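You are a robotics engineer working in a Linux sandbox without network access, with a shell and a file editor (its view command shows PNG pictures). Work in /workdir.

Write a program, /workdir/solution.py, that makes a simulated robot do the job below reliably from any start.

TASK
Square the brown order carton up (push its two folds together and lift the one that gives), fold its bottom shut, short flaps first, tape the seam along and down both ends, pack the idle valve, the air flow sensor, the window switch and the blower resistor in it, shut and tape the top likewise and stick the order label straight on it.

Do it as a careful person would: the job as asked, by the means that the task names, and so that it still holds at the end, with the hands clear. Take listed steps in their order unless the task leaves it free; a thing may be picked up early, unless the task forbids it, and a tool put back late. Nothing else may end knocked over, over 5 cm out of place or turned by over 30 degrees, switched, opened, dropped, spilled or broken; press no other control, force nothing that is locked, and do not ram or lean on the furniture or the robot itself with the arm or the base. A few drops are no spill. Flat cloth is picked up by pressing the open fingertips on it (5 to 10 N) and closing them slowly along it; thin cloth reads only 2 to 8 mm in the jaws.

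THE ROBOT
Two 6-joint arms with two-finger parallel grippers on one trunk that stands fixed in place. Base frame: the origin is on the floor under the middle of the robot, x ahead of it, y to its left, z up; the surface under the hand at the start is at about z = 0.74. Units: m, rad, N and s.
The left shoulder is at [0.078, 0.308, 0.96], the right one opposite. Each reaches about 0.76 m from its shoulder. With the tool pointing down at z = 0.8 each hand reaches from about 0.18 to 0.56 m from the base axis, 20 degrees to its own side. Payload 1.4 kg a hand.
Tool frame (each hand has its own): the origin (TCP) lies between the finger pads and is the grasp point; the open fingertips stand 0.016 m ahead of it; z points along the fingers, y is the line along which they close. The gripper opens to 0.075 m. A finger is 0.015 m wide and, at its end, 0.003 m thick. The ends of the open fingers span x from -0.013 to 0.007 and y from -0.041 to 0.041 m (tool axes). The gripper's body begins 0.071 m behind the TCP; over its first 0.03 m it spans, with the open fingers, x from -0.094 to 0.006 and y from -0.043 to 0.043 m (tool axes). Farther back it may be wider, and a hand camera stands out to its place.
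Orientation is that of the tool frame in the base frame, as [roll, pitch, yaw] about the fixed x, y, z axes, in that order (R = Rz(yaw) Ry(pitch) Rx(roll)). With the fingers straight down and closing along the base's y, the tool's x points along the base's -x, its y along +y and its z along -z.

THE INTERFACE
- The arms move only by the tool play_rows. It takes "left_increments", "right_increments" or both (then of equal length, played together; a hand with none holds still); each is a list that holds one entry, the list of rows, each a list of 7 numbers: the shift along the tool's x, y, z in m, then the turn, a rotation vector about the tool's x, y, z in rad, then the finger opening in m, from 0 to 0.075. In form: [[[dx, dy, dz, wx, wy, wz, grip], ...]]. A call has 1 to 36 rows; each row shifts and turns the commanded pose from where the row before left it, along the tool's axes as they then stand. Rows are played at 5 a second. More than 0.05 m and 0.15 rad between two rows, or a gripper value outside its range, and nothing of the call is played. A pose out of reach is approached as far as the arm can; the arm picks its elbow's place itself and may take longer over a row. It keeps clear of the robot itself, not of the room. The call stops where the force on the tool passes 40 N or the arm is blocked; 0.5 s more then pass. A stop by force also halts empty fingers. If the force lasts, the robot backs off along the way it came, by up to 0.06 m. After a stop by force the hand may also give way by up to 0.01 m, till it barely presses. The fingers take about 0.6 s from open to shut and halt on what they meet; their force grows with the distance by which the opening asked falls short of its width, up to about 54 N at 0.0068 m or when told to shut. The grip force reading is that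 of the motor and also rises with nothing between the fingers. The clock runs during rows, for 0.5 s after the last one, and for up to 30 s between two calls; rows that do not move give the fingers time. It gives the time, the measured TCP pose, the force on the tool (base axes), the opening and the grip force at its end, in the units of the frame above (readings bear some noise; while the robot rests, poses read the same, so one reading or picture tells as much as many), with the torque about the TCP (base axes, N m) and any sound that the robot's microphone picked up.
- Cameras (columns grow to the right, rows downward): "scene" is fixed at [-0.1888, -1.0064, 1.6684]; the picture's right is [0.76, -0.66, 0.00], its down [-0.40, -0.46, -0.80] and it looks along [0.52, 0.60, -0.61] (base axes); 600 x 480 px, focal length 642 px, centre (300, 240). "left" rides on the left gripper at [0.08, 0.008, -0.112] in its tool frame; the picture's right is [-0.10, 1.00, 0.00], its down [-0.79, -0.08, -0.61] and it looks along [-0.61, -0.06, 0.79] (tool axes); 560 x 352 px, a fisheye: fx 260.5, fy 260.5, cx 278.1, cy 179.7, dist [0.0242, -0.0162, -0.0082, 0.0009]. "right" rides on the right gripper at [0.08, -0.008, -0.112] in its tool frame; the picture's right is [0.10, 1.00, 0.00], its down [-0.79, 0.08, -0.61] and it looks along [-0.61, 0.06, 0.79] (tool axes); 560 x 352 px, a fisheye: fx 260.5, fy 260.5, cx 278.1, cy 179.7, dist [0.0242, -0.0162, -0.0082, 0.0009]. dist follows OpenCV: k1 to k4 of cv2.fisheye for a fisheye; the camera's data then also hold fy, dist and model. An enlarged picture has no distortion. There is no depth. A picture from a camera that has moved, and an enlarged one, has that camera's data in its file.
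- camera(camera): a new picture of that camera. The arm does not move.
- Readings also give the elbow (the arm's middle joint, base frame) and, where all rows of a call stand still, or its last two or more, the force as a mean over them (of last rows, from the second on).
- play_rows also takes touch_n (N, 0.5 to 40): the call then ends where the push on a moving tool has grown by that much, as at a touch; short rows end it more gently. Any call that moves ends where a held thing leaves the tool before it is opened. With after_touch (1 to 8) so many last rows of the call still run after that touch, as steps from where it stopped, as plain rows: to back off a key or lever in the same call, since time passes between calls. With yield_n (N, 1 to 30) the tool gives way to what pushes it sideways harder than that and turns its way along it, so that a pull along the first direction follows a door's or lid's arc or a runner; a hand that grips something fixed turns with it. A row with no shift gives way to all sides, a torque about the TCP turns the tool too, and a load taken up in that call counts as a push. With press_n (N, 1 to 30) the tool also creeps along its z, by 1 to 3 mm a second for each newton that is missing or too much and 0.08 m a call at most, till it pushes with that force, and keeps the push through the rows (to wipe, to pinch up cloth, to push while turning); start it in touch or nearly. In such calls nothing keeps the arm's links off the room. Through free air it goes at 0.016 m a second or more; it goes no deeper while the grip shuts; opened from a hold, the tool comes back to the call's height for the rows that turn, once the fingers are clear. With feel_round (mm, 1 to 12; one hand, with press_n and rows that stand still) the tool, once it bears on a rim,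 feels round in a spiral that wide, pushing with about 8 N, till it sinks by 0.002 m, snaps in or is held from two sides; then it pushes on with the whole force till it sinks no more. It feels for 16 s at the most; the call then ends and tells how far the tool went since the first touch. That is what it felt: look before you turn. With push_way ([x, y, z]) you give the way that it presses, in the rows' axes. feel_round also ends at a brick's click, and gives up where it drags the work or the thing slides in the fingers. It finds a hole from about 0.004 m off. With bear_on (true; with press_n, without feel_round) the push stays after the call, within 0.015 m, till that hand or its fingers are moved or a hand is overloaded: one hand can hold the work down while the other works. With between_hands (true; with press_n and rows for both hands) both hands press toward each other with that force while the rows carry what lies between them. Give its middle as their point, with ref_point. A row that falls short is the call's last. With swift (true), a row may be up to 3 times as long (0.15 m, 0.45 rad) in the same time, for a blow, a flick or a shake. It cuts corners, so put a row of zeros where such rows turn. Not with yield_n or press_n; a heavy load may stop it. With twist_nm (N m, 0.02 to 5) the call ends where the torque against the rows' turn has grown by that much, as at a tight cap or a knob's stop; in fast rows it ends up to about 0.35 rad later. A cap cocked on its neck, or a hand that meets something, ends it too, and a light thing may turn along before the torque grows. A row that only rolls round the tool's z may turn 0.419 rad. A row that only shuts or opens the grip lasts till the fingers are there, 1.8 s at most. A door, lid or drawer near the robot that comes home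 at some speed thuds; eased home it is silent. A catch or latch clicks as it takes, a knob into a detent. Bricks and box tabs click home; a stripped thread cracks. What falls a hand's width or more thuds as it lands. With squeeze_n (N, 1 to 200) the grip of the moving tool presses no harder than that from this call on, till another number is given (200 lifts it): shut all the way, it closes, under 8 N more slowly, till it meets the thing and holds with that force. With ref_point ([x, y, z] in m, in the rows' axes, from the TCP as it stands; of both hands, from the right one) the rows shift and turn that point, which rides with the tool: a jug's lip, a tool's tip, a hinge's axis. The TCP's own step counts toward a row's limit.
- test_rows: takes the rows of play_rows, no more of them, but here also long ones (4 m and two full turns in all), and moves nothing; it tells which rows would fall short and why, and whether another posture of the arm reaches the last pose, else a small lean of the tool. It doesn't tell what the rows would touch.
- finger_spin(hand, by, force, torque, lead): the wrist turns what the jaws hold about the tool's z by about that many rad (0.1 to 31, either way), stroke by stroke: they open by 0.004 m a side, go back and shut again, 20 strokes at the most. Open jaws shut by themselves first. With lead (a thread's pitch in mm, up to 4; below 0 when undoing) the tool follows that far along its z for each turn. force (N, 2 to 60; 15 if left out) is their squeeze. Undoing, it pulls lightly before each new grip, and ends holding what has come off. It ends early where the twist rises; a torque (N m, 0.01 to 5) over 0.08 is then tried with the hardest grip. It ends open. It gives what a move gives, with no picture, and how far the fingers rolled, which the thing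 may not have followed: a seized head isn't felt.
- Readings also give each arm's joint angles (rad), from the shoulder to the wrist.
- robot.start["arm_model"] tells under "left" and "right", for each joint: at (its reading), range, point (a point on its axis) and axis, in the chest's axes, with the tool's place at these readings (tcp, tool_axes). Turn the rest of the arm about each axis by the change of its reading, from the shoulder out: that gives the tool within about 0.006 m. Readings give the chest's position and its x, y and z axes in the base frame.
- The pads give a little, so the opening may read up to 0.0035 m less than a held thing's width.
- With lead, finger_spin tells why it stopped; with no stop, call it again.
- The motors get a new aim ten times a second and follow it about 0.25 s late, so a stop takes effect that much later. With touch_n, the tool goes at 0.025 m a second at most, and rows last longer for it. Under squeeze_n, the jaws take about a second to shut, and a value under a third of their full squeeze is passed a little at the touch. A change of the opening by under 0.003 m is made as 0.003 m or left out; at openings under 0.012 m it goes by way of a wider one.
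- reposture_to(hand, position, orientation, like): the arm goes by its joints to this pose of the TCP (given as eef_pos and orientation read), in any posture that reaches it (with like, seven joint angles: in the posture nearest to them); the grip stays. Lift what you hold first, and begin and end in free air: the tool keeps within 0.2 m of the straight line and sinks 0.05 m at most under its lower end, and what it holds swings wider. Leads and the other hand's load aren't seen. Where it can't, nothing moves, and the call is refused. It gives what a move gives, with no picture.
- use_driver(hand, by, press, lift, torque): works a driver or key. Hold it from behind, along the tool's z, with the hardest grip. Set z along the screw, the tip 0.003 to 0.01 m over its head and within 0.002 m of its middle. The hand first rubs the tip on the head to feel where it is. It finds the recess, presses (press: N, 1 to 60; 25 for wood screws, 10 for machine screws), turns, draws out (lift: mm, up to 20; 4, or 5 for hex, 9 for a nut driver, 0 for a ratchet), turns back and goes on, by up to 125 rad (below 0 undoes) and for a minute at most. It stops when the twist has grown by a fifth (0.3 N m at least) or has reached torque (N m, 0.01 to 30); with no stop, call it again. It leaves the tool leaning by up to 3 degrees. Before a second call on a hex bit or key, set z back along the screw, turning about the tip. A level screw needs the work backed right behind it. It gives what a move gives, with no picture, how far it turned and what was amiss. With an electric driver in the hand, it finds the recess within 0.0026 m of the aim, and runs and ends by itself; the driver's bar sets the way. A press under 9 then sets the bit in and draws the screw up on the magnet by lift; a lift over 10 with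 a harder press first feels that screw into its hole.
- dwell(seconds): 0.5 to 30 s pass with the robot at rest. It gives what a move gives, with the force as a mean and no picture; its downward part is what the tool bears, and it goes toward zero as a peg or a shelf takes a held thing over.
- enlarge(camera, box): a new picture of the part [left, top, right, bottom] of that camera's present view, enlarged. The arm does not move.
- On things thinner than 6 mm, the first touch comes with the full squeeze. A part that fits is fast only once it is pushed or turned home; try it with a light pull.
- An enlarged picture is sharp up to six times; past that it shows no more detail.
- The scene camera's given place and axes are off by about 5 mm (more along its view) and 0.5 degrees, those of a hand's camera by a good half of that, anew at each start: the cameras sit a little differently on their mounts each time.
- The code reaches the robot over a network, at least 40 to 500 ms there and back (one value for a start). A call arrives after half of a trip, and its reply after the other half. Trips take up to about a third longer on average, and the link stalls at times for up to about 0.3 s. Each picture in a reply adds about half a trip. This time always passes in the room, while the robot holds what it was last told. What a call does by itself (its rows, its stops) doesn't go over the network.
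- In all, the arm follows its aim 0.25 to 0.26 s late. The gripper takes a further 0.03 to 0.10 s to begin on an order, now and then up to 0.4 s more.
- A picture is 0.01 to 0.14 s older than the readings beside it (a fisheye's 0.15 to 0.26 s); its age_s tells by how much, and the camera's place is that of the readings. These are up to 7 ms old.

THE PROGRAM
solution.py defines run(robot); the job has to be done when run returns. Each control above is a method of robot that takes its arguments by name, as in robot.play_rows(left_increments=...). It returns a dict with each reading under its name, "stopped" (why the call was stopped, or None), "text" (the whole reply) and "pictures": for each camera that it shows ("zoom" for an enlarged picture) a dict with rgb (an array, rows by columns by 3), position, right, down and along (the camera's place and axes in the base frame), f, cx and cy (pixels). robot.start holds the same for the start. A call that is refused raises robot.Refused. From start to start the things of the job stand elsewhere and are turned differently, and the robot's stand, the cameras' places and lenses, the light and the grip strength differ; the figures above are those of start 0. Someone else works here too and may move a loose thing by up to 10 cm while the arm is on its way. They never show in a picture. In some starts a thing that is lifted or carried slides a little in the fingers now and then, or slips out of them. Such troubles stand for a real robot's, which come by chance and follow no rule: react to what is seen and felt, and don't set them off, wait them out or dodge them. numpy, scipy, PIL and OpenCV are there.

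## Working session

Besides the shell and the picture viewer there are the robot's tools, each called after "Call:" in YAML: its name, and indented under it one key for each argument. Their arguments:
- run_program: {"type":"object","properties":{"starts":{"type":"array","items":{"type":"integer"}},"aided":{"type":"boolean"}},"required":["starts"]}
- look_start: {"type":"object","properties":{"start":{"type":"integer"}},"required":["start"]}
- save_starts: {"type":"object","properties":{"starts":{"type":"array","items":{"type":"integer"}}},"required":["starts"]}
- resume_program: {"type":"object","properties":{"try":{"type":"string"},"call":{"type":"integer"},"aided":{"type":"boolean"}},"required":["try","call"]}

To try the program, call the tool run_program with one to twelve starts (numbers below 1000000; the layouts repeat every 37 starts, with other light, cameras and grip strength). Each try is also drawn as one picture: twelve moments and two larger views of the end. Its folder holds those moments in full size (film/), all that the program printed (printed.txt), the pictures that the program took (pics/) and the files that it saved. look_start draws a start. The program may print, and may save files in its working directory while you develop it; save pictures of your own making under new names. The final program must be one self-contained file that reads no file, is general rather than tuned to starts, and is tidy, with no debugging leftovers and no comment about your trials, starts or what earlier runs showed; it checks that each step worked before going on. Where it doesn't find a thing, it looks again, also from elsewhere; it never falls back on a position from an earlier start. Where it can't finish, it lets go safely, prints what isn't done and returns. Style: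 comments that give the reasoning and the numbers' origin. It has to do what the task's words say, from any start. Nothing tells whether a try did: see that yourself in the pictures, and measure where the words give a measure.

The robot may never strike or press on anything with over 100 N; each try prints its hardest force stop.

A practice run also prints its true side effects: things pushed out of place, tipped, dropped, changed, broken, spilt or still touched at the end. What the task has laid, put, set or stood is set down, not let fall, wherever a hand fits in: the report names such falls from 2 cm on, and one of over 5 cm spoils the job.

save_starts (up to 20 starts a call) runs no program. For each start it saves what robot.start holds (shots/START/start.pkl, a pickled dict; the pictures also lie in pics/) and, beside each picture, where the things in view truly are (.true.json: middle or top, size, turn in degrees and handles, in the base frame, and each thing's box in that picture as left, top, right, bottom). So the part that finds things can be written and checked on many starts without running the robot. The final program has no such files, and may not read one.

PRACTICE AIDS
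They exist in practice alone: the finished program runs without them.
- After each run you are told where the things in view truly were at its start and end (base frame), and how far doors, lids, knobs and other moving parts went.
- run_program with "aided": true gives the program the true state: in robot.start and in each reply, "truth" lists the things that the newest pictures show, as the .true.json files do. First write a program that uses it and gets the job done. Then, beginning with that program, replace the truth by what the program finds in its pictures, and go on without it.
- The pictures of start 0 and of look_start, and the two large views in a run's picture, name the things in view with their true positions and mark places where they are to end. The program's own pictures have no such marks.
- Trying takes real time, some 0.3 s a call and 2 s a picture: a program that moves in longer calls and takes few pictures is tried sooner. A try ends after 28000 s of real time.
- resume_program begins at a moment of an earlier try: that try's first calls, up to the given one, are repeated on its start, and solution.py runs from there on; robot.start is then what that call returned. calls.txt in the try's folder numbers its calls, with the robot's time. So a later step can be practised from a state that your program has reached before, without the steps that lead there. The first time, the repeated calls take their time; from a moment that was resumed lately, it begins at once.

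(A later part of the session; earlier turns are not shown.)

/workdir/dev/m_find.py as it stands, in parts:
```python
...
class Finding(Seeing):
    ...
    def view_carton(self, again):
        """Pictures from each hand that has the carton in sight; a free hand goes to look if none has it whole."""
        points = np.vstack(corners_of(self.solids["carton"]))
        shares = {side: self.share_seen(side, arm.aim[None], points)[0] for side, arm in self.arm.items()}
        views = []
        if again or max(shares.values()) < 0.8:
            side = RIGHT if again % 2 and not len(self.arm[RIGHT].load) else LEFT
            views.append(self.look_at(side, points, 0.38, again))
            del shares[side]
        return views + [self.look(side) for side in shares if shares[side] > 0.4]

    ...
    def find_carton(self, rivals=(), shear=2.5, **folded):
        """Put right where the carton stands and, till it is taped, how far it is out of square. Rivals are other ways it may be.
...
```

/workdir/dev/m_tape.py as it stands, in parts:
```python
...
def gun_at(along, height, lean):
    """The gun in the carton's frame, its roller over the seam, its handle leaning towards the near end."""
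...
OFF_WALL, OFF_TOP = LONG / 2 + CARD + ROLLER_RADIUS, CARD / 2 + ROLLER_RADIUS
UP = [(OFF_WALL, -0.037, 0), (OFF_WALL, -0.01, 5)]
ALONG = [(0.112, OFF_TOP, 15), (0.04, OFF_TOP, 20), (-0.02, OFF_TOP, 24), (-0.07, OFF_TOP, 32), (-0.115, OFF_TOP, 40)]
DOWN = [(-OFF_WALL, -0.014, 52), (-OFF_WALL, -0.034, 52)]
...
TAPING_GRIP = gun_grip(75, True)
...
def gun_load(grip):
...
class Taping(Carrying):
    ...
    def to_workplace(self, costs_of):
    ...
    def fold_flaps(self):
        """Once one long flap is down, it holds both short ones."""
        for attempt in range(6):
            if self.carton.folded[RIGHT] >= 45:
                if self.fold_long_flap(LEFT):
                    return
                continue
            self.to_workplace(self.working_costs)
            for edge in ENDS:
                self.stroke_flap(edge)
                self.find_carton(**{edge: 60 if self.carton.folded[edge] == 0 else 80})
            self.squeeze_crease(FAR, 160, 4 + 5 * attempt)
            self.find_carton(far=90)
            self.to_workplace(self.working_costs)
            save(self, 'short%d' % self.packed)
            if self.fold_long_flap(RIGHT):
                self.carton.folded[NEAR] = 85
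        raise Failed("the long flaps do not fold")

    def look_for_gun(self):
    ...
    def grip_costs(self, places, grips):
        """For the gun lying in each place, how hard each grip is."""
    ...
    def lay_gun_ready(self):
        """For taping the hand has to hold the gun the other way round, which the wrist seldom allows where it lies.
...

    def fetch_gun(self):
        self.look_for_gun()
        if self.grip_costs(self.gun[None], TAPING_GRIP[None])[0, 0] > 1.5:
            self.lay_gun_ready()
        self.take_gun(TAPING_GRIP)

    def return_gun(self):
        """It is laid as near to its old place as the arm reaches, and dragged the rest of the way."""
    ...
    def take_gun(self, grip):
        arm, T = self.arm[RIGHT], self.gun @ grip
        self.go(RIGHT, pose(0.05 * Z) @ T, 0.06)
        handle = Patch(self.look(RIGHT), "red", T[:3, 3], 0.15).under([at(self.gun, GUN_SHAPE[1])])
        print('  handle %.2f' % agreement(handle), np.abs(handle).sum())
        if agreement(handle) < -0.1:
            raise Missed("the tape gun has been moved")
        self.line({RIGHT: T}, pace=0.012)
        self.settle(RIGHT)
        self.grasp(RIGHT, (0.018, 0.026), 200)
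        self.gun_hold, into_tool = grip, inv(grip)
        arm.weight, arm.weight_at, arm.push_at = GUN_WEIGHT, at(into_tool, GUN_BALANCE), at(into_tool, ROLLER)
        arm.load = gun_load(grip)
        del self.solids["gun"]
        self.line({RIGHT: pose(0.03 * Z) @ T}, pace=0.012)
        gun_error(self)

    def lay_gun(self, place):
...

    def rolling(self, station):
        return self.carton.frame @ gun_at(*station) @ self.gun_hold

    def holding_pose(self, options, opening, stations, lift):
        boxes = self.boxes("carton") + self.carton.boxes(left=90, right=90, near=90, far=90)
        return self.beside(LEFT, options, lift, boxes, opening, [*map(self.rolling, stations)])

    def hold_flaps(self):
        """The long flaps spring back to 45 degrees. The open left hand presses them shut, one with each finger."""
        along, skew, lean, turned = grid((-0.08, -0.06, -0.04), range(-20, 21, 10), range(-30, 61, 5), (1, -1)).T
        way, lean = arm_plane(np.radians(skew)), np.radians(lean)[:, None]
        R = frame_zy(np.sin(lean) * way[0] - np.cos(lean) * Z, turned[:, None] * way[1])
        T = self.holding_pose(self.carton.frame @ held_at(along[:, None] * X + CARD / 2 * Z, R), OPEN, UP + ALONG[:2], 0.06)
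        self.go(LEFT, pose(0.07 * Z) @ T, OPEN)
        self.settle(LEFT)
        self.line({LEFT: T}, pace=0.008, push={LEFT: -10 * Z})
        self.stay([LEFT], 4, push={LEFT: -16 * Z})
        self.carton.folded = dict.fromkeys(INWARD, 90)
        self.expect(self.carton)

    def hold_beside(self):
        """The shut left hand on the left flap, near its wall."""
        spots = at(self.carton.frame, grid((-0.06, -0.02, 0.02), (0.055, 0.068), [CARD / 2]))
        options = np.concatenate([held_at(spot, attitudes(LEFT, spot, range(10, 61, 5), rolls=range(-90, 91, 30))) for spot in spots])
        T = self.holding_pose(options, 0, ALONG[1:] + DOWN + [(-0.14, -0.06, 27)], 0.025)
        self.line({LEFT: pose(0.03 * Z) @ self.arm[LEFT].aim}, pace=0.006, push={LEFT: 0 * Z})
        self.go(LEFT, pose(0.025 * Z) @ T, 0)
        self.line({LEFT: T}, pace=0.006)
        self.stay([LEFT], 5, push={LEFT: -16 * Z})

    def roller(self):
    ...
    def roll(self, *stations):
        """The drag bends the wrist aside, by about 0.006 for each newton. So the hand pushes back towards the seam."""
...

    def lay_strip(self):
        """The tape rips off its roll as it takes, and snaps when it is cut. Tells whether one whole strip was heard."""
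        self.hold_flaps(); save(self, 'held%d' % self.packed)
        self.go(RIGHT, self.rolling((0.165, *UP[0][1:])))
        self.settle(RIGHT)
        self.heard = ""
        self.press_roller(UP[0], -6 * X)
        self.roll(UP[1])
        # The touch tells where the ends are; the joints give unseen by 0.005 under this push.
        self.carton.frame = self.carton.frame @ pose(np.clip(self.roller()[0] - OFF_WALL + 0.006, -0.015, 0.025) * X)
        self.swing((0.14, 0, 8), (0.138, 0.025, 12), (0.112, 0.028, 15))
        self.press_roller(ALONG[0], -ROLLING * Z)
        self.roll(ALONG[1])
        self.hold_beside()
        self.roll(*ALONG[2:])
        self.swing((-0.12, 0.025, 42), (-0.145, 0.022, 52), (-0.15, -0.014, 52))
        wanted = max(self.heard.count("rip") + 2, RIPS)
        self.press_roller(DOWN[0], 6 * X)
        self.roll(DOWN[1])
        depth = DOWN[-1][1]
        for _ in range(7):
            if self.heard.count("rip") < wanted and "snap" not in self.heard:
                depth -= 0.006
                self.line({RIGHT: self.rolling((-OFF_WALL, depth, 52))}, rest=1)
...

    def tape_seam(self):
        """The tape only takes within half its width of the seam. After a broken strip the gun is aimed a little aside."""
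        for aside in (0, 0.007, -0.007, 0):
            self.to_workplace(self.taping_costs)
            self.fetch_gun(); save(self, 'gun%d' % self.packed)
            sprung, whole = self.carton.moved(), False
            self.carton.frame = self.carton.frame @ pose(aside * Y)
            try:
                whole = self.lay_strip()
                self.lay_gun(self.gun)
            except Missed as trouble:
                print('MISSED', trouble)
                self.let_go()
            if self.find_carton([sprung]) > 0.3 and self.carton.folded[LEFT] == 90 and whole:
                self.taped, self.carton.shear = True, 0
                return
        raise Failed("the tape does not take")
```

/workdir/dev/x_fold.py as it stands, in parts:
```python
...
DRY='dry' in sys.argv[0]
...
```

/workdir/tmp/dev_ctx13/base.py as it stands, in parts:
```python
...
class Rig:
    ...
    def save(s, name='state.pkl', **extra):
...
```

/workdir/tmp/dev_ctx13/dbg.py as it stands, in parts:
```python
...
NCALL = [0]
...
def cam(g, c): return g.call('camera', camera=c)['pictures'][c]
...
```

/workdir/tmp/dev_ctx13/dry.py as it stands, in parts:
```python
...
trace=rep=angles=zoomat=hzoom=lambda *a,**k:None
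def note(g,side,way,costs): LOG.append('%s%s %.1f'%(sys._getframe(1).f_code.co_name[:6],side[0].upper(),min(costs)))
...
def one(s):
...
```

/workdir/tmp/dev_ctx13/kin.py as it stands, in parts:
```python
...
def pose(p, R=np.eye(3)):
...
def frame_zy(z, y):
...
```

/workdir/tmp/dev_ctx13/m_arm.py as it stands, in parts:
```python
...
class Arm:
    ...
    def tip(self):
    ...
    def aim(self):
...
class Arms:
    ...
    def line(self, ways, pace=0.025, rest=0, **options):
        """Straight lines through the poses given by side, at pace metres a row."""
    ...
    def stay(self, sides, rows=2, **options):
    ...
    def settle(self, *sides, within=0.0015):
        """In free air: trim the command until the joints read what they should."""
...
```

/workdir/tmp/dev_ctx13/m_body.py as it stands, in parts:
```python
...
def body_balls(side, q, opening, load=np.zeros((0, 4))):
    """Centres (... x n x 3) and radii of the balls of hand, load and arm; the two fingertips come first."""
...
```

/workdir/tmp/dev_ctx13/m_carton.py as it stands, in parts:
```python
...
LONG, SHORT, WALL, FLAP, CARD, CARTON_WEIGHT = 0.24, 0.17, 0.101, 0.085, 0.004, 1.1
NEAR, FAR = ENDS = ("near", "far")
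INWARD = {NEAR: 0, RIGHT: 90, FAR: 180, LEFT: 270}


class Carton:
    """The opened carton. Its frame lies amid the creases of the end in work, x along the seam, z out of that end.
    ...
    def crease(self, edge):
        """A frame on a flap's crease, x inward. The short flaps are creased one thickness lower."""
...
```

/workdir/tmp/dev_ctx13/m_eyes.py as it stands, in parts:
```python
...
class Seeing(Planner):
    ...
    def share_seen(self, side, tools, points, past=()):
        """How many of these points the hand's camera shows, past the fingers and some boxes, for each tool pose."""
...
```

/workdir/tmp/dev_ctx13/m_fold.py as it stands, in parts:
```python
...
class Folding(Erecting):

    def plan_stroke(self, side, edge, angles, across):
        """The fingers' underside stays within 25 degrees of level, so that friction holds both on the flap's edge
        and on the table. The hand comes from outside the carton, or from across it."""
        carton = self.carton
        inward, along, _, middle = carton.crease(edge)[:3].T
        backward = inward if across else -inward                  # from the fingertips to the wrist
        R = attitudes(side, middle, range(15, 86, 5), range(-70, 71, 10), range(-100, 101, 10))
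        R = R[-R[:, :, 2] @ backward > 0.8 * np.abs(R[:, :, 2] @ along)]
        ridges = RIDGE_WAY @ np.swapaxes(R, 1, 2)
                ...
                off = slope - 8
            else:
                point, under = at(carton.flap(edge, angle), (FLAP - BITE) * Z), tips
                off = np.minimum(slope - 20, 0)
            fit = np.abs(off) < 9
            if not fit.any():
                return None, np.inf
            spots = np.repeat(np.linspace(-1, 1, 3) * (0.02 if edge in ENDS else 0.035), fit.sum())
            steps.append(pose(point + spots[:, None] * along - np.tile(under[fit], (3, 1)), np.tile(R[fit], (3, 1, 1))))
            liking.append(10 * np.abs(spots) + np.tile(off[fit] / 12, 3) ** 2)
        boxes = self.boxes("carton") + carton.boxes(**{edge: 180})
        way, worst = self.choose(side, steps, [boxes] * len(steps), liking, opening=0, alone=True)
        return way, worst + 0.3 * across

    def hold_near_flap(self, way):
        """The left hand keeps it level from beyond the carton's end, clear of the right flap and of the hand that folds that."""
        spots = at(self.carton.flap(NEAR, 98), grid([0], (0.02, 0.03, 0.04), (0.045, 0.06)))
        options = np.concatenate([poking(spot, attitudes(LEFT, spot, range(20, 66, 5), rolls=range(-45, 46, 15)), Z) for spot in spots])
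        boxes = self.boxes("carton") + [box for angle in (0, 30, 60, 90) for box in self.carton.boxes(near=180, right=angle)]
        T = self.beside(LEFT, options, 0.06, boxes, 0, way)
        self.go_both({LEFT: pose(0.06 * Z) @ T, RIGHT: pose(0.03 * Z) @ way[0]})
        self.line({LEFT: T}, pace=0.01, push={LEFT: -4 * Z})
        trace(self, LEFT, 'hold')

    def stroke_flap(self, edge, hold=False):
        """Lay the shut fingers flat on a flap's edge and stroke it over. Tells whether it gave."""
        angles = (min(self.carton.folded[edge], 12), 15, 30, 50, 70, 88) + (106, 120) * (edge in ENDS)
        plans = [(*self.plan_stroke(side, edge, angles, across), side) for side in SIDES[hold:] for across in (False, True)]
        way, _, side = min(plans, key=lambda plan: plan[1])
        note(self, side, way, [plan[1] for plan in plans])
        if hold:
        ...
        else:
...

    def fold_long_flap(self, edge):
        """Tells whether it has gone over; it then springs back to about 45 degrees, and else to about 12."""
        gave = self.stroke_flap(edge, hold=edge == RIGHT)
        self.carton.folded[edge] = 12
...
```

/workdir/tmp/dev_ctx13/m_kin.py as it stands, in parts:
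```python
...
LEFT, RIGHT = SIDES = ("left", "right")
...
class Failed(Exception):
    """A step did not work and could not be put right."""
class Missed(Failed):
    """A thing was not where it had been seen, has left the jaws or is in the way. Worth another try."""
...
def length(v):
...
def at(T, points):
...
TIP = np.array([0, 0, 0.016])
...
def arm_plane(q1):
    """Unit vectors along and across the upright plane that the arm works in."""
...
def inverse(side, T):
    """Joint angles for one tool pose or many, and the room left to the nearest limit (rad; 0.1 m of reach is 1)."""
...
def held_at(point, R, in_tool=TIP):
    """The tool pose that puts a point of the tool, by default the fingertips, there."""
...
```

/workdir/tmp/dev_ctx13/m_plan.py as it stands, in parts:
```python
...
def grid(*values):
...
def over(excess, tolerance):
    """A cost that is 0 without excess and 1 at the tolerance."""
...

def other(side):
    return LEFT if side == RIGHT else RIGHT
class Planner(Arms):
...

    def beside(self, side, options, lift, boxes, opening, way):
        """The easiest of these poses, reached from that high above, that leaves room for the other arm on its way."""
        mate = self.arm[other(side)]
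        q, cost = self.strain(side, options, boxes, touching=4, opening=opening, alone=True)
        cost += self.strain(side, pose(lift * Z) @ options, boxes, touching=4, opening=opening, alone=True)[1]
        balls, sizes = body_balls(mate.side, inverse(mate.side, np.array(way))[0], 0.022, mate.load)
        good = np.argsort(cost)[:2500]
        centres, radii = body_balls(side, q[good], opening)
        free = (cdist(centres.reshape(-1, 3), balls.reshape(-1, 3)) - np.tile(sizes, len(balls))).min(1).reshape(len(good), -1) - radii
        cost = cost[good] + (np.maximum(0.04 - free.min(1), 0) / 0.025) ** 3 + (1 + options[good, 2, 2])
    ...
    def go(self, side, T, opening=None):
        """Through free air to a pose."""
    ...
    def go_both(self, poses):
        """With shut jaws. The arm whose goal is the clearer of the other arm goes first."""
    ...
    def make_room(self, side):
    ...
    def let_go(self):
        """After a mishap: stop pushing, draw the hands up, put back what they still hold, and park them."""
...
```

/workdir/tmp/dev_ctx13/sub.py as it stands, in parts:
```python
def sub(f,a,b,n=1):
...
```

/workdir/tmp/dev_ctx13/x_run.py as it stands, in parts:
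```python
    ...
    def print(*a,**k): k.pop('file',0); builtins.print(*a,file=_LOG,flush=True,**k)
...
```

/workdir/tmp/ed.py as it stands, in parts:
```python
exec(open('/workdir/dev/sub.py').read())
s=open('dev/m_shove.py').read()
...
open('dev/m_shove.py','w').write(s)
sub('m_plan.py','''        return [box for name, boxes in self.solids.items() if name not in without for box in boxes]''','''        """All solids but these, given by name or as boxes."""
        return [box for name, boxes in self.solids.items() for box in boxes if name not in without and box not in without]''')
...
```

```bash
cd /workdir && grep -l "held thing left" runs/*/log.txt runs/*/printed.txt | tr '\n' ' '; ls -d runs/07[5-9]* runs/08[0-2]* | wc -l; awk '/^== 5/,/^== 6/' runs/082_start62/log.txt | grep -v "rivals\|shove \|SAVED\|beside" | cut -c1-150 | sed 's/gun-true None//; s/| true.*//; s/gap 0.0218 //' | tr -s ' ' | tr '\n' '|' | cut -c1-4200; echo; grep -n "MISSED\|roller \[\|heard: [^r]" runs/082_start60/log.txt | tail -52 | sed 's/gun-true None//; s/gap 0.0218 //; s/F \[.*//; s/^[0-9]*://' | tr -s ' ' | tr '\n' '|'
```

```text
runs/082_start47/log.txt runs/082_start60/log.txt runs/082_start62/log.txt runs/082_start83/log.txt runs/048_start12/printed.txt 42
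== 5 taping the bottom [181] t=444| work cost 2.5|workplace right[1.63] [(65, 53, -21)]| gun match 0.96 [ 0.55 -0.645 0.771] [-25. -13. -4.] -0.9|lay_gun_ready right[0.73] [(4, 14, 108)]|shift_gun right[0.56] [(18, 42, -63)]| handle 0.14 935.6196| [197] gap 0.0217 roller [ 511. -137. -125.] F [-0. 0. -7.] | r down 0.0217 err [ 0. 1. 11.] [ 0. -0. -0.]| gun match 0.96 [ 0.482 -0.633 0.771] [-24. -10. -4.] -2.1| handle 0.56 1051.8857| [219] gap 0.0217 roller [ 454. -182. -125.] F [ 0. 0. -6.] | >> [230] heard: rip| [230] gap 0.0217 roller [131. 0. -38.] F [12. 5. -3.] | >> [231] heard: rip, rip| [231] gap 0.0217 roller [130. -1. -12.] F [ 9. 2. -4.] | [235] gap 0.0217 roller [112. 6. 17.] F [4. 6. 4.] | >> [236] heard: rip, rip| [236] gap 0.0217 roller [46. -5. 17.] F [3. 3. 6.] | >> [241] heard: rip, rip| [241] gap 0.0217 roller [-16. -1. 18.] F [3. 3. 4.] | >> [242] heard: rip, rip, rip| [242] gap 0.0217 roller [-72. 0. 18.] F [1. 2. 5.] | >> [243] heard: rip, rip| [243] gap 0.0217 roller [-115. 1. 18.] F [ 0. -0. 6.] | >> [247] heard: rip| [247] gap 0.0217 roller [-135. -4. -15.] F [-9. 3. -2.] | [248] gap 0.0217 roller [-135. 0. -28.] F [-6. -1. 0.] | [255] gap 0.0217 roller [-135. 2. -69.] F [-6. -1. -0.] | [256] gap 0.0217 roller [-126. 1. -66.] F [-9. 3. -4.] | [257] gap 0.0217 roller [-125. 4. -63.] F [-9. 1. -2.] | [258] gap 0.0217 roller [-131. 11. -61.] F [-10. -3. -1.] | [259] gap 0.0217 roller [-135. 18. -59.] F [-10. -1. -0.] | [260] gap 0.0217 roller [-138. 25. -55.] F [-10. -3. -0.] | >> [265] heard: snap| r down 0.0217 err [ 1. -2. 5.] [-1. 0. -2.]| seen [274] t=632 match 0.972 [ 0.489 -0.173 0.878] yaw -44.9 shear 0.4 moved [15. -5.] | work cost 1.4|workplace right[1.61] [(64, 54, -22)]| gun match 0.99 [ 0.488 -0.635 0.771] [-24. -11. -4.] -1.5| handle 0.59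 1069.8665| [289] gap 0.0217 roller [ 438. -222. -119.] F [ 1. 1. -7.] | >> [301] heard: rip| [301] gap 0.0217 roller [134. 0. -32.] F [11. 6. -3.] | >> [302] heard: rip| [302] gap 0.0217 roller [132. -5. -10.] F [13. 6. -1.] | >> [305] heard: rip| [306] gap 0.0217 roller [110. -2. 19.] F [3. 3. 4.] | >> [307] heard: rip, rip| [307] gap 0.0217 roller [46. -4. 19.] F [3. 2. 4.] | >> [312] heard: rip, rip| [312] gap 0.0217 roller [-18. -0. 20.] F [3. 3. 3.] | >> [313] heard: rip, rip| [313] gap 0.0217 roller [-72. 1. 20.] F [1. 3. 5.] | >> [314] heard: rip, rip| [314] gap 0.0217 roller [-119. 2. 20.] F [ 2. -0. 4.] | >> [318] heard: rip| [318] gap 0.0217 roller [-135. -5. -10.] F [-8. 3. -4.] | [319] gap 0.0217 roller [-134. -2. -18.] F [-7. -2. 0.] | [326] gap 0.0217 roller [-135. 3. -59.] F [-7. -2. 2.] | [327] gap 0.0217 roller [-132. 5. -57.] F [-8. -1. -6.] | [328] gap 0.0217 roller [-129. 12. -50.] F [-8. 0. -5.] | [329] gap 0.0217 roller [-130. 19. -43.] F [-8. -1. -4.] | [330] gap 0.0217 roller [-131. 28. -38.] F [-9. -1. -3.] | [331] gap 0.0217 roller [-132. 36. -34.] F [-7. -1. -2.] | >> [332] heard: snap| r down 0.0217 err [-1. -2. 6.] [ 1. 0. -2.]| seen [345] t=773 match 0.973 [ 0.5 -0.168 0.878] yaw -40.2 shear 1.1 moved [5. 1.] | work cost 0.8| gun match 0.99 [ 0.498 -0.633 0.771] [-24. -11. -4.] -1.2| handle 0.61 1085.314| [360] gap 0.0239 roller [ 425. -250. -82.] F [ 1. 1. -2.] | >> [361] stopped in row 1 (right hand): the held thing left the tool; the commanded pose is now the measured one|MISSED stopped in row 1 (right hand): the held thing left the tool; the commanded pose is now the measured one| seen [370] t=810 match 0.977 [ 0.501 -0.169 0.878] yaw -40.5 shear -0.7 moved [6. 5.] | work cost 0.8| gun match 0.97 [ 0.499 -0.636 0.771] [-25. -12. -4.] -1.2|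 handle 0.56 1014.0497| [385] gap 0.0217 roller [ 409. -251. -135.] F [ 1. 0. -7.] | >> [398] heard: rip| [398] gap 0.0217 roller [134. -1. -41.] F [11. 3. -3.] | >> [399] heard: rip| [399] gap 0.0217 roller [132. -4. -19.] F [13. 2. -3.] | >> [403] heard: rip| [403] gap 0.0217 roller [112. -2. 15.] F [5. 3. 5.] | >> [404] heard: rip, rip| [404] gap 0.0217 roller [48. -6. 15.] F [4. 2. 4.] | >> [409] heard: rip, rip| [409] gap 0.0217 roller [-19. -1. 16.] F [3. 1. 4.] | >> [410] heard: rip, rip, rip| [410] gap 0.0217 roller [-74. -1. 16.] F [2. 3. 4.] | >> [411] heard: rip, rip| [411] g

 [322] roller [ 97. -6. -17.] | [326] roller [111. -25. -10.] | [327] roller [ 53. -34. -23.] | [332] roller [-46. -22. -25.] | [333] roller [-95. -0. -11.] | >> [334] heard: thud| [334] roller [-143. 8. -4.] | >> [338] heard: snap| [338] roller [-95. -23. 7.] | [339] roller [-91. -24. -5.] | [339] roller [-91. -24. -5.] | [340] roller [-87. -23. -15.] |MISSED stopped in row 5 (right hand): the held thing left the tool; the commanded pose is now the measured one| [425] roller [ 257. 13. -123.] | [437] roller [133. -1. -35.] | [438] roller [131. 1. -8.] | [442] roller [113. -3. 14.] | [443] roller [45. -5. 14.] | [448] roller [-21. -1. 15.] | [449] roller [-74. 1. 15.] | [450] roller [-130. -1. -1.] | [454] roller [-100. -22. 5.] | [455] roller [-96. -22. -7.] | [462] roller [-96. -21. -52.] | [463] roller [-90. -19. -55.] | [464] roller [-88. -15. -58.] | [465] roller [-87. -10. -58.] | [466] roller [-84. -6. -60.] | [467] roller [-83. -1. -61.] | [503] roller [ 252. 46. -123.] |MISSED stopped in row 7 (right hand): the held thing left the tool; the commanded pose is now the measured one| [550] roller [ 237. 51. -126.] | [572] roller [ 395. -61. -122.] | [584] roller [120. -1. -39.] | [585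] roller [115. -3. -16.] | [589] roller [115. -2. 17.] | [590] roller [48. -2. 17.] | [595] roller [-10. -3. 17.] | [596] roller [-60. -3. 18.] | [597] roller [-105. -3. 19.] | [601] roller [-122. 15. 47.] | [602] roller [-119. 11. 29.] | [609] roller [-65. -21. 17.] | [610] roller [-50. -18. 15.] | [611] roller [-39. -17. 14.] | [612] gap 0.0221 roller [-33. -11. 12.] | [613] gap 0.0221 roller [-29. -4. 12.] | [614] gap 0.0223 roller [-26. 6. 12.] | >> [619] heard: snap|MISSED the right arm cannot reach|MISSED the right arm cannot reach|MISSED the right arm cannot reach|
```

```bash
cd /workdir && for s in 47 83; do grep -B5 -A3 "held thing left" runs/082_start$s/log.txt | grep -v "^MISSED" | cut -c1-150 | head -22; echo; done; grep -B2 -A1 "held thing left" runs/048_start12/printed.txt | cut -c1-150; python3 dev/tp.py runs/082_start{42,47,50,53,60,62,64,83} runs/079_start4{0,6} | cut -c1-220
```

```text
   r 88 err [-5. -1. -4.] [6. 2. 5.]
   r 106 err [ 3.  5. -1.] [-3. -1.  3.]
   r 120 err [2. 5. 1.] [-6. -1.  2.]
  seen [164] t=456 match 0.926 [ 0.47 -0.18  0.88] yaw -48.1 shear -0.3 moved [-1.  2.] | true bbf=-5 lbf=67 rbf=66 lw=88 [-12.  -7.  -4.] -0.9
squeeze_crease right[779.72   3.68] [(21, -3, -37), (15, 5, -38), (12, 9, -38), (12, 9, -39), (15, 6, -39)]
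   >> [167] stopped in row 11 (right hand): the held thing left the tool; the commanded pose is now the measured one
  seen [176] t=490 match 0.962 [ 0.474 -0.195  0.88 ] yaw -44.9 shear -0.3 moved [  4. -15.] | true bbf=-5 lbf=66 rbf=94 lw=88 [-10.  -7.  -4.] -0.3
  work cost 1.3
workplace right[1.2] [(62, 57, -25)]
--
   r 88 err [-16.  -1. -16.] [-6. -3. -1.]
   r 106 err [-6.  8. -8.] [0. 1. 3.]
   r 120 err [-7.  7. -6.] [-7. -1. -0.]
  seen [205] t=566 match 0.941 [ 0.472 -0.187  0.88 ] yaw -44.3 shear -0.3 moved [-2.  0.] | true bbf=-5 lbf=71 rbf=94 lw=88 [-10.  -6.  -4.] -0.1
squeeze_crease right[791.44   3.66] [(21, -2, -42), (11, 10, -43), (11, 10, -43), (11, 10, -43), (14, 7, -44)]
   >> [209] stopped in row 11 (right hand): the held thing left the tool; the commanded pose is now the measured one
  seen [219] t=607 match 0.983 [ 0.472 -0.196  0.88 ] yaw -42.0 shear 0.7 moved [-0. -8.] | true bbf=-5 lbf=71 rbf=96 lw=90 [-8. -8. -4.] -0.8
  work cost 1.7
workplace right[1.22] [(62, 57, -25)]

gap 0.042
   l down 0.0420 err [-4.  2. -2.] [ 1. -1.  1.]
  work cost 0.2
pack_next right[1.82] [(11, 38, -104)]
  parts [308] 0.436 0.139 y79 m0.85 | 0.440 0.130 y80 m0.00
   >> [310] stopped in row 2 (right hand): the held thing left the tool; the commanded pose is now the measured one
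  seen [319] t=769 match 0.979 [ 0.483 -0.156  0.789] yaw -45.2 shear 0.0 moved [ 1. -5.] | true lw=88 [ 4.  1. -7.] -0.3
  parts [322] 0.463 -0.792 y-1 m-0.02 | 0.659 -0.793 y0 m-0.33 | 0.442 0.303 y-77 m0.94 | 0.441 0.129 y78 m0.83 | 0.337 0.304 y7 m0.64 | 0.335 0.076 y
  work cost 0.1

hold 0.397933515559443 0.030380524656385844
   >> [286] heard: rip, snap
   >> [287] stopped in row 16 (left hand): the held thing left the tool; the commanded pose is now the measured one
   t=390.3 bbf=-57 fbf=46 lbf=89 rbf=88 btf=-19 lw=88  box [ 0.337 -0.129  0.879] yaw -43.9 z [-0.03  0.01 -1.  ]
42@220: r (131,1,-38) r (129,-3,-15) r (110,-2,12) rr (47,-2,12) rr (-20,1,12) rrr (-68,-1,13) rr (-113,-1,13) r (-130,-2,-10) r (-131,-1,-26) (-131,-1,-26) (-128,1,-25) S (-127,4,-25) =>  0.984 [10. -2.] | true rbf=92 l
47@347: r (129,0,-37) r (128,-3,-20) r r (109,0,12) rr (45,-6,12) rr (-21,0,13) rrr (-73,1,12) rr (-116,0,12) r (-130,1,-3) r (-129,-1,-25) (-129,-1,-25) (-127,-1,-27) S (-128,0,-27) =>  0.983 [3. 5.] | true rbf=95 lw=89
47@650: r (127,2,-36) r (126,-1,-13) (106,-3,9) (43,-3,10) S (-18,-1,10) (-74,0,10) (-119,2,10) (-108,-12,-4) (-103,-6,-6) (-103,-6,-6) (-99,-1,-4) =>  0.952 [ 13. -30.] | true btf=47 ftf=52 ltf=88 rtf=91 lw=90 [-11.  -4
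50@193: r (131,3,-32) r (130,1,-8) (111,-1,16) (44,-2,15) S (-21,-2,15) (-73,0,15) (-131,-2,-1) (-102,-18,2) r (-97,-17,-5) (-97,-17,-5) (-91,-10,-2) (-88,-3,0) (-89,-4,-15) (-87,0,-13) (-85,6,-14) S =>  0.974 [ 40. -48.
50@258: r (133,0,-35) r (132,-3,-14) r (111,-3,13) rr (42,-4,12) r rr (-20,-2,12) rr (-75,0,12) rr (-130,2,5) r (-129,-5,-9) r (-129,0,-19) r (-129,3,-40) (-128,6,-40) S (-128,9,-40) =>  0.974 [-4. -3.] | true lw=88 [-6.
50@568: r (131,-4,-44) r (130,1,-15) r (115,0,11) rr (49,-6,11) rr (-16,-1,12) rrr (-71,1,12) rr (-129,0,4) r (-129,-9,-15) r (-130,-3,-29) r (-129,-1,-36) (-129,1,-36) S (-130,5,-38) =>  0.979 [3. 3.] | true btf=90 ftf=
53@303: r (133,2,-37) r (131,-4,-14) r (110,0,11) rrr (46,-2,11) rr (-18,1,12) rrr (-70,1,13) rr (-113,0,14) r (-131,-1,-13) r (-131,0,-28) (-131,0,-28) (-125,1,-25) S (-125,4,-26) =>  0.982 [8. 6.] | true rbf=93 lw=88 [
60@239: T M(stopped in row 32 (right hand): the held thing left the tool; the commanded pose is now the measured on) =>  0.981 [-12. -26.] | true bbf=53 fbf=41 lw=88 [-14.   5.  -5.] 3.0
60@317: r (117,-4,-39) r (97,-6,-17) (111,-25,-10) (53,-34,-23) (-46,-22,-25) (-95,0,-11) T (-143,8,-4) S (-95,-23,7) (-91,-24,-5) (-91,-24,-5) (-87,-23,-15) M(stopped in row 5 (right hand): the held thing left the tool;
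60@431: (133,-1,-35) (131,1,-8) (113,-3,14) (45,-5,14) (-21,-1,15) (-74,1,15) (-130,-1,-1) (-100,-22,5) (-96,-22,-7) (-96,-21,-52) (-90,-19,-55) (-88,-15,-58) (-87,-10,-58) (-84,-6,-60) (-83,-1,-61) =>  0.983 [ 37. -56.]
60@509: M(stopped in row 7 (right hand): the held thing left the tool; the commanded pose is now the measured one) =>  0.976 [4. 3.] | true bbf=53 fbf=51 lw=88 [-4.  0. -5.] 0.9
60@578: r (120,-1,-39) r (115,-3,-16) r (115,-2,17) rr (48,-2,17) rr (-10,-3,17) rr (-60,-3,18) rr (-105,-3,19) r REACH (-122,15,47) (-119,11,29) r (-65,-21,17) r (-50,-18,15) r (-39,-17,14) (-33,-11,12) r (-29,-4,12) (-
62@225: r (131,0,-38) rr (130,-1,-12) (112,6,17) rr (46,-5,17) rr (-16,-1,18) rrr (-72,0,18) rr (-115,1,18) r (-135,-4,-15) (-135,0,-28) (-135,2,-69) (-126,1,-66) (-125,4,-63) (-131,11,-61) (-135,18,-59) (-138,25,-55) S 
62@295: r (134,0,-32) r (132,-5,-10) r (110,-2,19) rr (46,-4,19) rr (-18,0,20) rr (-72,1,20) rr (-119,2,20) r (-135,-5,-10) (-134,-2,-18) (-135,3,-59) (-132,5,-57) (-129,12,-50) (-130,19,-43) (-131,28,-38) (-132,36,-34) 
62@391: r (134,-1,-41) r (132,-4,-19) r (112,-2,15) rr (48,-6,15) rr (-19,-1,16) rrr (-74,-1,16) rr (-119,2,17) r (-128,-13,-11) (-129,-6,-21) r (-129,-1,-36) (-126,1,-35) S (-128,5,-35) =>  0.972 [ 4. -0.] | true lw=88 
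64@190: r (128,2,-35) r (126,-1,-13) r (106,-2,11) rr (41,-3,11) rr (-22,-1,12) rrr (-76,-1,12) rr (-123,2,13) r (-133,1,-8) r (-133,3,-22) r (-133,4,-39) r (-130,5,-36) S (-131,7,-37) =>  0.949 [ 2. -1.] | true lw=88 [ 
64@643: r (134,-1,-36) r (132,-1,-10) r (109,-4,7) rr (36,-6,8) rr (-26,-3,9) rrr (-82,2,10) rr (-135,-3,-6) (-131,-3,-11) r (-131,0,-26) r (-132,1,-44) (-130,2,-42) S (-131,3,-42) =>  0.966 [10.  6.] | true btf=90 ftf=9
83@206: r (132,1,-34) r (131,-3,-14) r (107,-5,9) rr (40,-5,9) rr (-26,0,11) rr (-79,3,11) rrr (-135,-2,-4) (-131,1,-6) r (-131,2,-19) r (-131,4,-37) r (-129,4,-35) S (-129,6,-36) =>  0.980 [ 5. -2.] | true lw=88 [ 2.  1
83@532: r (132,2,-35) r (131,0,-12) r (106,-4,11) rr (40,-1,12) rr (-24,1,13) rr (-75,0,13) rr (-132,2,5) r (-132,0,-10) r (-132,2,-26) r (-132,2,-38) (-131,3,-37) S (-132,5,-39) =>  0.985 [7. 2.] | true btf=90 ftf=90 lt
40@172: r (126,3,-36) r (123,-1,-15) r (110,-1,13) rr (43,-4,12) (42,-4,12) rrrrrr r (-112,-3,15) r (-134,1,-11) r (-133,0,-28) (-133,0,-28) (-129,0,-28) S (-131,3,-29) =>  0.986 [2. 0.] | true lw=90 [16.  8. -8.] 1.3
40@496: r (127,0,-36) r (125,-2,-11) r (107,-5,11) rr (42,-9,11) (42,-9,11) rrrr (-106,-13,13) Sr (-135,-1,-7) r (-135,-1,-26) r Sr r (-134,-1,-61) S (-132,-1,-60) =>  0.968 [-3.  5.] | true btf=90 ftf=90 ltf=90 rtf=90 l
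40@586: r (146,3,-34) r (145,-2,-12) r (107,-3,9) rrr (38,-7,9) (38,-7,9) rrrrr rr (-129,-21,-16) (-114,-13,-5) (-113,-4,-5) (-112,13,-10) (-110,27,-5) (-108,37,-2) (-106,46,-1) (-104,52,0) (-103,59,1) S =>  0.965 [ 10. 
40@690: r (133,-1,-36) r (131,-4,-13) r (106,-5,11) rrr (42,-7,11) (41,-8,11) rrrrr r (-106,-11,13) r (-130,-5,-7) r (-129,-4,-25) (-129,-4,-25) (-127,-3,-24) S (-128,0,-26) =>  0.969 [-0. -0.] | true btf=90 ftf=90 ltf=9
46@203: r (130,1,-36) r (129,-1,-14) r (111,-1,11) rr (44,-3,11) (43,-3,11) rrrrr rr (-116,-2,13) r (-133,2,-10) r (-133,5,-25) (-133,5,-25) (-131,7,-25) S (-132,7,-24) =>  0.982 [ 2. -0.] | true rbf=92 lw=88 [ 2.  2. -9
```

```bash
cd /workdir && grep -n "beside(" dev/m_*.py | cut -c1-140; cat dev/stubs.py | cut -c1-200; python3 - <<'E'
exec(open('/workdir/dev/sub.py').read())
sub('m_plan.py','''    def beside(self, side, options, lift, boxes, opening, way):
        """The easiest of these poses, reached from that high above, that leaves room for the other arm on its way."""
        mate = self.arm[other(side)]
''','''    def beside(self, side, options, lift, boxes, opening, taken):
        """The easiest of these poses, reached from that high above, that keeps off the balls taken by the other arm."""
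''')
sub('m_plan.py','''        balls, sizes = body_balls(mate.side, inverse(mate.side, np.array(way))[0], 0.022, mate.load)
''','')
sub('m_plan.py','''(cdist(centres.reshape(-1, 3), balls.reshape(-1, 3)) - np.tile(sizes, len(balls)))''','''(cdist(centres.reshape(-1, 3), taken[:, :3]) - taken[:, 3])''')
sub('m_plan.py','''def other(side):''','''def swept(side, way, *load):
    """The balls (x, y, z, radius) that an arm fills on its way."""
    centres, radii = body_balls(side, inverse(side, np.array(way))[0], 0.022, *load)
    return np.c_[centres.reshape(-1, 3), np.tile(radii, len(way))]


def other(side):''')
sub('m_fold.py','T = self.beside(LEFT, options, 0.06, boxes, 0, way)','T = self.beside(LEFT, options, 0.06, boxes, 0, swept(RIGHT, way))')
sub('m_fold.py','def plan_stroke(self, side, edge, angles, across):','def plan_stroke(self, side, edge, angles, across, aside=0.0):')
sub('m_fold.py','pose(point + spots[:, None] * along','pose(point + (aside + spots[:, None]) * along')
sub('m_fold.py','''        boxes = self.boxes("carton") + carton.boxes(**{edge: 180})
        way, worst = self.choose''','''        boxes = self.boxes("carton") + (carton.boxes(left=180, right=90) if edge == LEFT else carton.boxes(**{edge: 180}))
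        way, worst = self.choose''')
s=open('/workdir/dev/m_fold.py').read()
a=s.index('    def stroke_flap('); b=s.index('    def fold_long_flap(')
s=s[:a]+'''    def stroke(self, side, edge, angles, way):
        """Lay the shut fingers flat on a flap's edge and stroke it over. Gives the part of the way that the flap followed."""
        inward = self.carton.crease(edge)[:3, 0]
        for k, (angle, T) in enumerate(zip(angles, way)):
            # The weight that tips a short flap over, measured; a long crease takes more by its length.
            push = np.interp(angle, (0, 15, 50), (0.5, 1.2, 0)) * inward - np.interp(angle, (0, 15, 30, 70, 110), (3.5, 6.5, 7.5, 5, 3)) * Z
            if edge in SIDES:
                push *= LONG / SHORT * np.interp(angle, (45, 90), (1, 2.3 if edge == LEFT else 1))
            self.line({side: T}, pace=0.008, push={side: push})
            trace(self, side, angle)
            if edge in SIDES and self.arm[side].tip[2] > at(T, TIP)[2] + 0.016:       # it is wedged on a short flap
                self.stay([side], 10, push={side: push - 10 * Z})
                trace(self, side, 'harder')
            if self.arm[side].tip[2] > at(T, TIP)[2] + 0.025:
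                return way[:k]
        return way

    def lift_off(self, side, way):
        """Back along a stroke as far as the flap springs after the fingers, and up."""
        self.line({side: way[::-1] + [pose(0.05 * Z) @ way[0]]}, pace=0.015, push={side: 0 * Z})

    def stroke_flap(self, edge):
        """Tells whether it gave. The right hand folds both long flaps, the left one from across the right one."""
        angles = (min(self.carton.folded[edge], 12), 15, 30, 50, 70, 88) + (106, 120) * (edge in ENDS)
        hands = product(SIDES, (False, True)) if edge in ENDS else [(RIGHT, edge == LEFT)]
        plans = [(*self.plan_stroke(side, edge, angles, across), side) for side, across in hands]
        way, _, side = min(plans, key=lambda plan: plan[1])
        note(self, side, way, [plan[1] for plan in plans])
        if edge == RIGHT:
            self.hold_near_flap(way)
        else:
            self.make_room(side)
            self.go(side, pose(0.03 * Z) @ way[0], 0)
        done = len(self.stroke(side, edge, angles, way))
        self.lift_off(side, way[min(done, 3):done + 1])
        if edge == RIGHT:
            self.line({LEFT: pose(0.06 * Z) @ self.arm[LEFT].aim}, pace=0.015, push={LEFT: 0 * Z})
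        return done == len(way)

'''.replace('Gives the part of the way that the flap followed.','Gives how many steps the flap followed.').replace('return way[:k]\n        return way','return k\n        return len(way)').replace('len(self.stroke(side, edge, angles, way))','self.stroke(side, edge, angles, way)')+s[b:]
s=s.replace('self.stroke_flap(edge, hold=edge == RIGHT)','self.stroke_flap(edge)')
open('/workdir/dev/m_fold.py','w').write(s)
sub('m_find.py','''        shares = {side: self.share_seen(side, arm.aim[None], points)[0] for side, arm in self.arm.items()}
''','''        shares = {side: self.share_seen(side, arm.aim[None], points)[0] for side, arm in self.arm.items() if not arm.push.any()}
''')
sub('m_find.py','''side = RIGHT if again % 2 and not len(self.arm[RIGHT].load) else LEFT''','''side = RIGHT if again % 2 and not len(self.arm[RIGHT].load) or LEFT not in shares else LEFT''')
s=open('/workdir/dev/m_tape.py').read()
a=s.index('    def rolling('); b=s.index('    def hold_beside(')
s=s[:a]+'''    def rolling(self, station):
        return self.carton.frame @ gun_at(*station) @ TAPING_GRIP

    def holding_pose(self, options, opening, lift, stations, *also):
        boxes = self.boxes("carton") + self.carton.boxes(**SHUT)
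        taken = swept(RIGHT, [*map(self.rolling, stations)], gun_load(TAPING_GRIP))
        return self.beside(LEFT, options, lift, boxes, opening, np.vstack([taken, *also]))

    def hold_flaps(self):
        """The long flaps spring back to 45 degrees. The right hand strokes them shut, and the left takes over, with a finger on each."""
        angles, opening = (30, 50, 70, 88), 0.055
        way = self.plan_stroke(RIGHT, LEFT, angles, True, 0.04)[0]
        along, skew, lean, turned = grid((-0.075, -0.06, -0.045), range(-20, 21, 10), range(-30, 61, 5), (1, -1)).T
        (ahead, across), lean = arm_plane(np.radians(skew)), np.radians(lean)[:, None]
        R = frame_zy(np.sin(lean) * ahead - np.cos(lean) * Z, turned[:, None] * across)
        T = self.holding_pose(self.carton.frame @ held_at(along[:, None] * X + CARD / 2 * Z, R), opening, FLAP, UP + ALONG[:2], swept(RIGHT, way))
        note(self, RIGHT, way, [0])
        self.go_both({LEFT: pose((FLAP + 0.01) * Z) @ T, RIGHT: pose(0.03 * Z) @ way[0]})
        self.settle(LEFT)
        if self.stroke(RIGHT, LEFT, angles, way) < len(way):
            raise Missed("the long flaps do not shut")
        self.line({LEFT: pose(0.02 * Z) @ T}, pace=0.015, grip={LEFT: opening})
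        self.line({LEFT: T}, pace=0.006)
        self.stay([LEFT], 5, push={LEFT: -18 * Z})
        trace(self, LEFT, 'hold')
        self.line({RIGHT: pose(0.05 * Z) @ way[-1]}, pace=0.008, push={RIGHT: 0 * Z})
        trace(self, LEFT, 'alone')
        self.find_carton(**SHUT)

'''+s[b:]
s=s.replace('T = self.holding_pose(options, 0, ALONG[1:] + DOWN + [(-0.14, -0.06, 27)], 0.025)','T = self.holding_pose(options, 0, 0.025, ALONG[1:] + DOWN + [(-0.14, -0.06, 27)])')
s=s.replace('(-0.115, OFF_TOP, 40)','(-0.109, OFF_TOP, 40)')
s=s.replace('''    def fetch_gun(self):
        self.look_for_gun()
        if self.grip_costs(self.gun[None], TAPING_GRIP[None])[0, 0] > 1.5:
            self.lay_gun_ready()
        self.take_gun(TAPING_GRIP)

''','')
s=s.replace('''    def lay_strip(self):
        """The tape rips off its roll as it takes, and snaps when it is cut. Tells whether one whole strip was heard."""
        self.hold_flaps(); save(self, 'held%d' % self.packed)
        self.go(RIGHT, self.rolling((0.165, *UP[0][1:])))
        self.settle(RIGHT)
''','''    def check_strip(self, rips):
        if self.heard.count("rip") < rips or "snap" in self.heard:
            self.line({RIGHT: pose(0.06 * Z) @ self.arm[RIGHT].aim}, pace=0.005, push={RIGHT: 0 * Z})
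            raise Missed("the tape has not taken")

    def lay_strip(self):
        """The tape rips off its roll as it takes, and snaps when it is cut. Tells whether one whole strip was heard."""
        self.go(RIGHT, self.rolling((0.165, *UP[0][1:])))
        self.settle(RIGHT)
        DRY or cv2.imwrite('hand%04d.png' % NCALL[0], cam(self, RIGHT)['rgb'][..., ::-1])
''')
s=s.replace('''        self.hold_beside()
        self.roll(*ALONG[2:])
''','''        self.check_strip(3)
        self.hold_beside()
        self.roll(*ALONG[2:])
        self.check_strip(9)
''')
s=s.replace('''        self.gun_hold, into_tool''','''        DRY or cv2.imwrite('hand%04d.png' % NCALL[0], cam(self, RIGHT)['rgb'][..., ::-1])
        self.gun_hold, into_tool''')
a=s.index('    def tape_seam(')
s=s[:a]+'''    def tape_seam(self):
        """The tape only takes within half its width of the seam. After two failures the gun is also aimed a little aside."""
        for aside in (0, 0, 0.007, -0.007) * 3:
            self.to_workplace(self.taping_costs)
            self.look_for_gun()
            if self.grip_costs(self.gun[None], TAPING_GRIP[None])[0, 0] > 1.5:
                self.lay_gun_ready()
            whole = False; save(self, 'ready%d' % self.packed)
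            try:
                self.hold_flaps()
                self.carton.frame = self.carton.frame @ pose(aside * Y)
                self.take_gun(TAPING_GRIP)
                whole = self.lay_strip()
                self.lay_gun(self.gun)
            except Missed as trouble:
                print('MISSED', trouble)
                self.let_go()
                self.look_for_gun()
            sprung = Carton(self.carton.frame, self.carton.height, self.carton.shear, {**SHUT, LEFT: 45, RIGHT: 45})
            if self.find_carton([sprung], **SHUT) > 0.3 and self.carton.folded == SHUT and whole:
                self.taped, self.carton.shear = True, 0
                return
        raise Failed("the tape does not take")
'''
open('/workdir/dev/m_tape.py','w').write(s)
sub('m_carton.py','INWARD = {NEAR: 0, RIGHT: 90, FAR: 180, LEFT: 270}\n','INWARD = {NEAR: 0, RIGHT: 90, FAR: 180, LEFT: 270}\nSHUT = dict.fromkeys(INWARD, 90)\n')
E
dev/go.sh 'LAST=6' && time python3 dev/dry.py 4 29 10 5 -v 2>&1 | grep -E "stroke_flap right\[[0-9.]+\]|hold_flaps|beside|^[0-9]+ |OK|FAIL|Error|MISSED" | cut -c1-170
```

```text
dev/m_fold.py:59:        T = self.beside(LEFT, options, 0.06, boxes, 0, way)
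dev/m_label.py:93:        press = self.beside(helper, options, 0.03, self.boxes(), 0, [swing[-1] @ grip])
dev/m_plan.py:99:    def beside(self, side, options, lift, boxes, opening, way):
dev/m_tape.py:192:        return self.beside(LEFT, options, lift, boxes, opening, [*map(self.rolling, stations)])
dev/m_tape.py:207:    def hold_beside(self):
dev/m_tape.py:251:        self.hold_beside()
def _find_all(self):
    self.__dict__.update(self.robot.world); self.eye=W['eye']; self.on_table=within(self.outline,GROUND)>.004
    for h,q in zip(SIDES,TOUR[-1]): self.arm[h].q=q.copy(); self.arm[h].grip=0; self.arm[h].sent=forward(h,q)
    self.gun_home=self.gun; self.wait(.5); self.expect_parts([pose((*b.frame[:2,3],self.table),b.frame[:3,:3]) for b in self.solids['parts']])
Finding.find_all=_find_all
class NoView:
    def hide_boxes(self,*a,**k): pass
class Patch:
    def __init__(self,*a): pass
    def under(self,s): return np.ones(1000)
Finding.look=lambda self,side:NoView()
Finding.fit_part=lambda self,v,guess,t=0:(guess,1)
seen_parts=lambda *a:None
def _find_carton(self,rivals=(),shear=0,**k): self.carton.folded.update(k); self.expect(self.carton); self.view_carton(0); return 1
Finding.find_carton=_find_carton
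def _fg(self,views): self.solids['gun']=gun_boxes(self.gun); return True
Finding.find_gun=_fg
_shove=Shoving.shove
def _sh(self,frame,thing,gyr,goal,own):
    r=_shove(self,frame,thing,gyr,goal,own); LOG.append('SHOVE%d'%(100*gyr))
    return r
_drag=Shoving.drag
def _dr(self,tracks,press,boxes): LOG.append('DRAG%d:%d'%(len(tracks),press)); _drag(self,tracks,press,boxes)
Shoving.drag=_dr
Shoving.shove=_sh
Finding.find_flat=Finding.find_label=lambda self,views:None
patches_of=lambda *a,**k:[]
fit=lambda patches,model,guess,*a,**k:(np.asarray(guess,float),1)
def _grasp(self,side,widths,squeeze): self.set_grip(side,np.mean(widths),7); a=self.arm[side]; a.held,a.taken_at=a.gap,a.aim
Arms.grasp=_grasp
_lay=Taping.lay_strip
Taping.lay_strip=lambda self:(_lay(self),True)[1]
_missed=Missed.__init__
def _m(self,*a): LOG.append('MISSED(%s in %s)'%(a[0][4:],'>'.join(f.name for f in traceback.extract_stack()[-6:-1] if f.name not in('persist','run','go','route','line')))); _missed(self,*a)
Missed.__init__=_m
def _lfp(self,count,near):
    if len(self.parts)<count: raise Failed('parts')
    return True
Finding.look_for_parts=_lfp
_route=Planner.route
def _rt(self,side,goal,opening):
    try: return _route(self,side,goal,opening)
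    except Missed:
        for q in (self.arm[side].q,goal):
            c,f=self.gaps(side,q,[],opening); t={n:round(1000*self.gaps(side,q,b,opening,alone=True)[1].min()) for n,b in self.solids.items()}
            LOG.append('NOWAY(%s q%s mate %.0f ball %d %s)'%(forward(side,q)[:3,3].round(2),np.degrees(q).round().astype(int),1000*f.min(),f.argmin(),{n:v for n,v in t.items() if v<30}))
        raise
Planner.route=_rt

if os.environ.get('TOP'):
    exec(open('/workdir/tmp/top.py').read().split('\n',1)[1].rsplit('if __name__',1)[0]); IMS=[]
    def _w(cls,name):
        f=getattr(cls,name)
        def h(self,*a,**k):
            try: return f(self,*a,**k)
            finally: IMS.append(topview(self,name+' '+LOG[-1][:30],k=190)); sheet(IMS[-20:],5)
        setattr(cls,name,h)
    for n in ('clear_flat','lay_ready','move_towards','stow','turn_upright','lay_gun_ready','stick_label','free_part'): _w(Job,n)
4: [found], lay_guR 3.6, shift_R 1.1, [s2], DRAG2:6, dragL 2.2, dragR 0.0, open_cR 1.7, open_cL 1.7, [s3], workplR 2.0, workplR 5.4, lay_reR 4.3, workplR 2.3, workplR 2.3
29: [found], [s2], DRAG2:6, dragL 0.3, dragR 0.0, open_cR 0.4, open_cL 0.4, [s3], workplR 2.9, workplR 4.0, workplR 4.0, carry_L 0.7, workplR 3.7, [s4], workplR 3.7, stro
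10: [found], lay_guR 6.5, shift_R 0.6, [s2], DRAG2:6, dragL 0.2, dragR 0.1, open_cR 0.7, open_cL 0.7, [s3], workplR 0.8, workplR 1.4, workplR 1.4, carry_L 1.2, [s4], stro
5: [found], [s2], DRAG2:6, dragL 0.2, dragR 0.0, open_cR 0.1, open_cL 0.1, [s3], workplR 1.5, workplR 2.0, workplR 2.0, carry_L 0.9, workplR 1.5, [s4], workplR 1.5, strok
real	3m4.547s
user	5m0.993s
sys	0m13.102s
```

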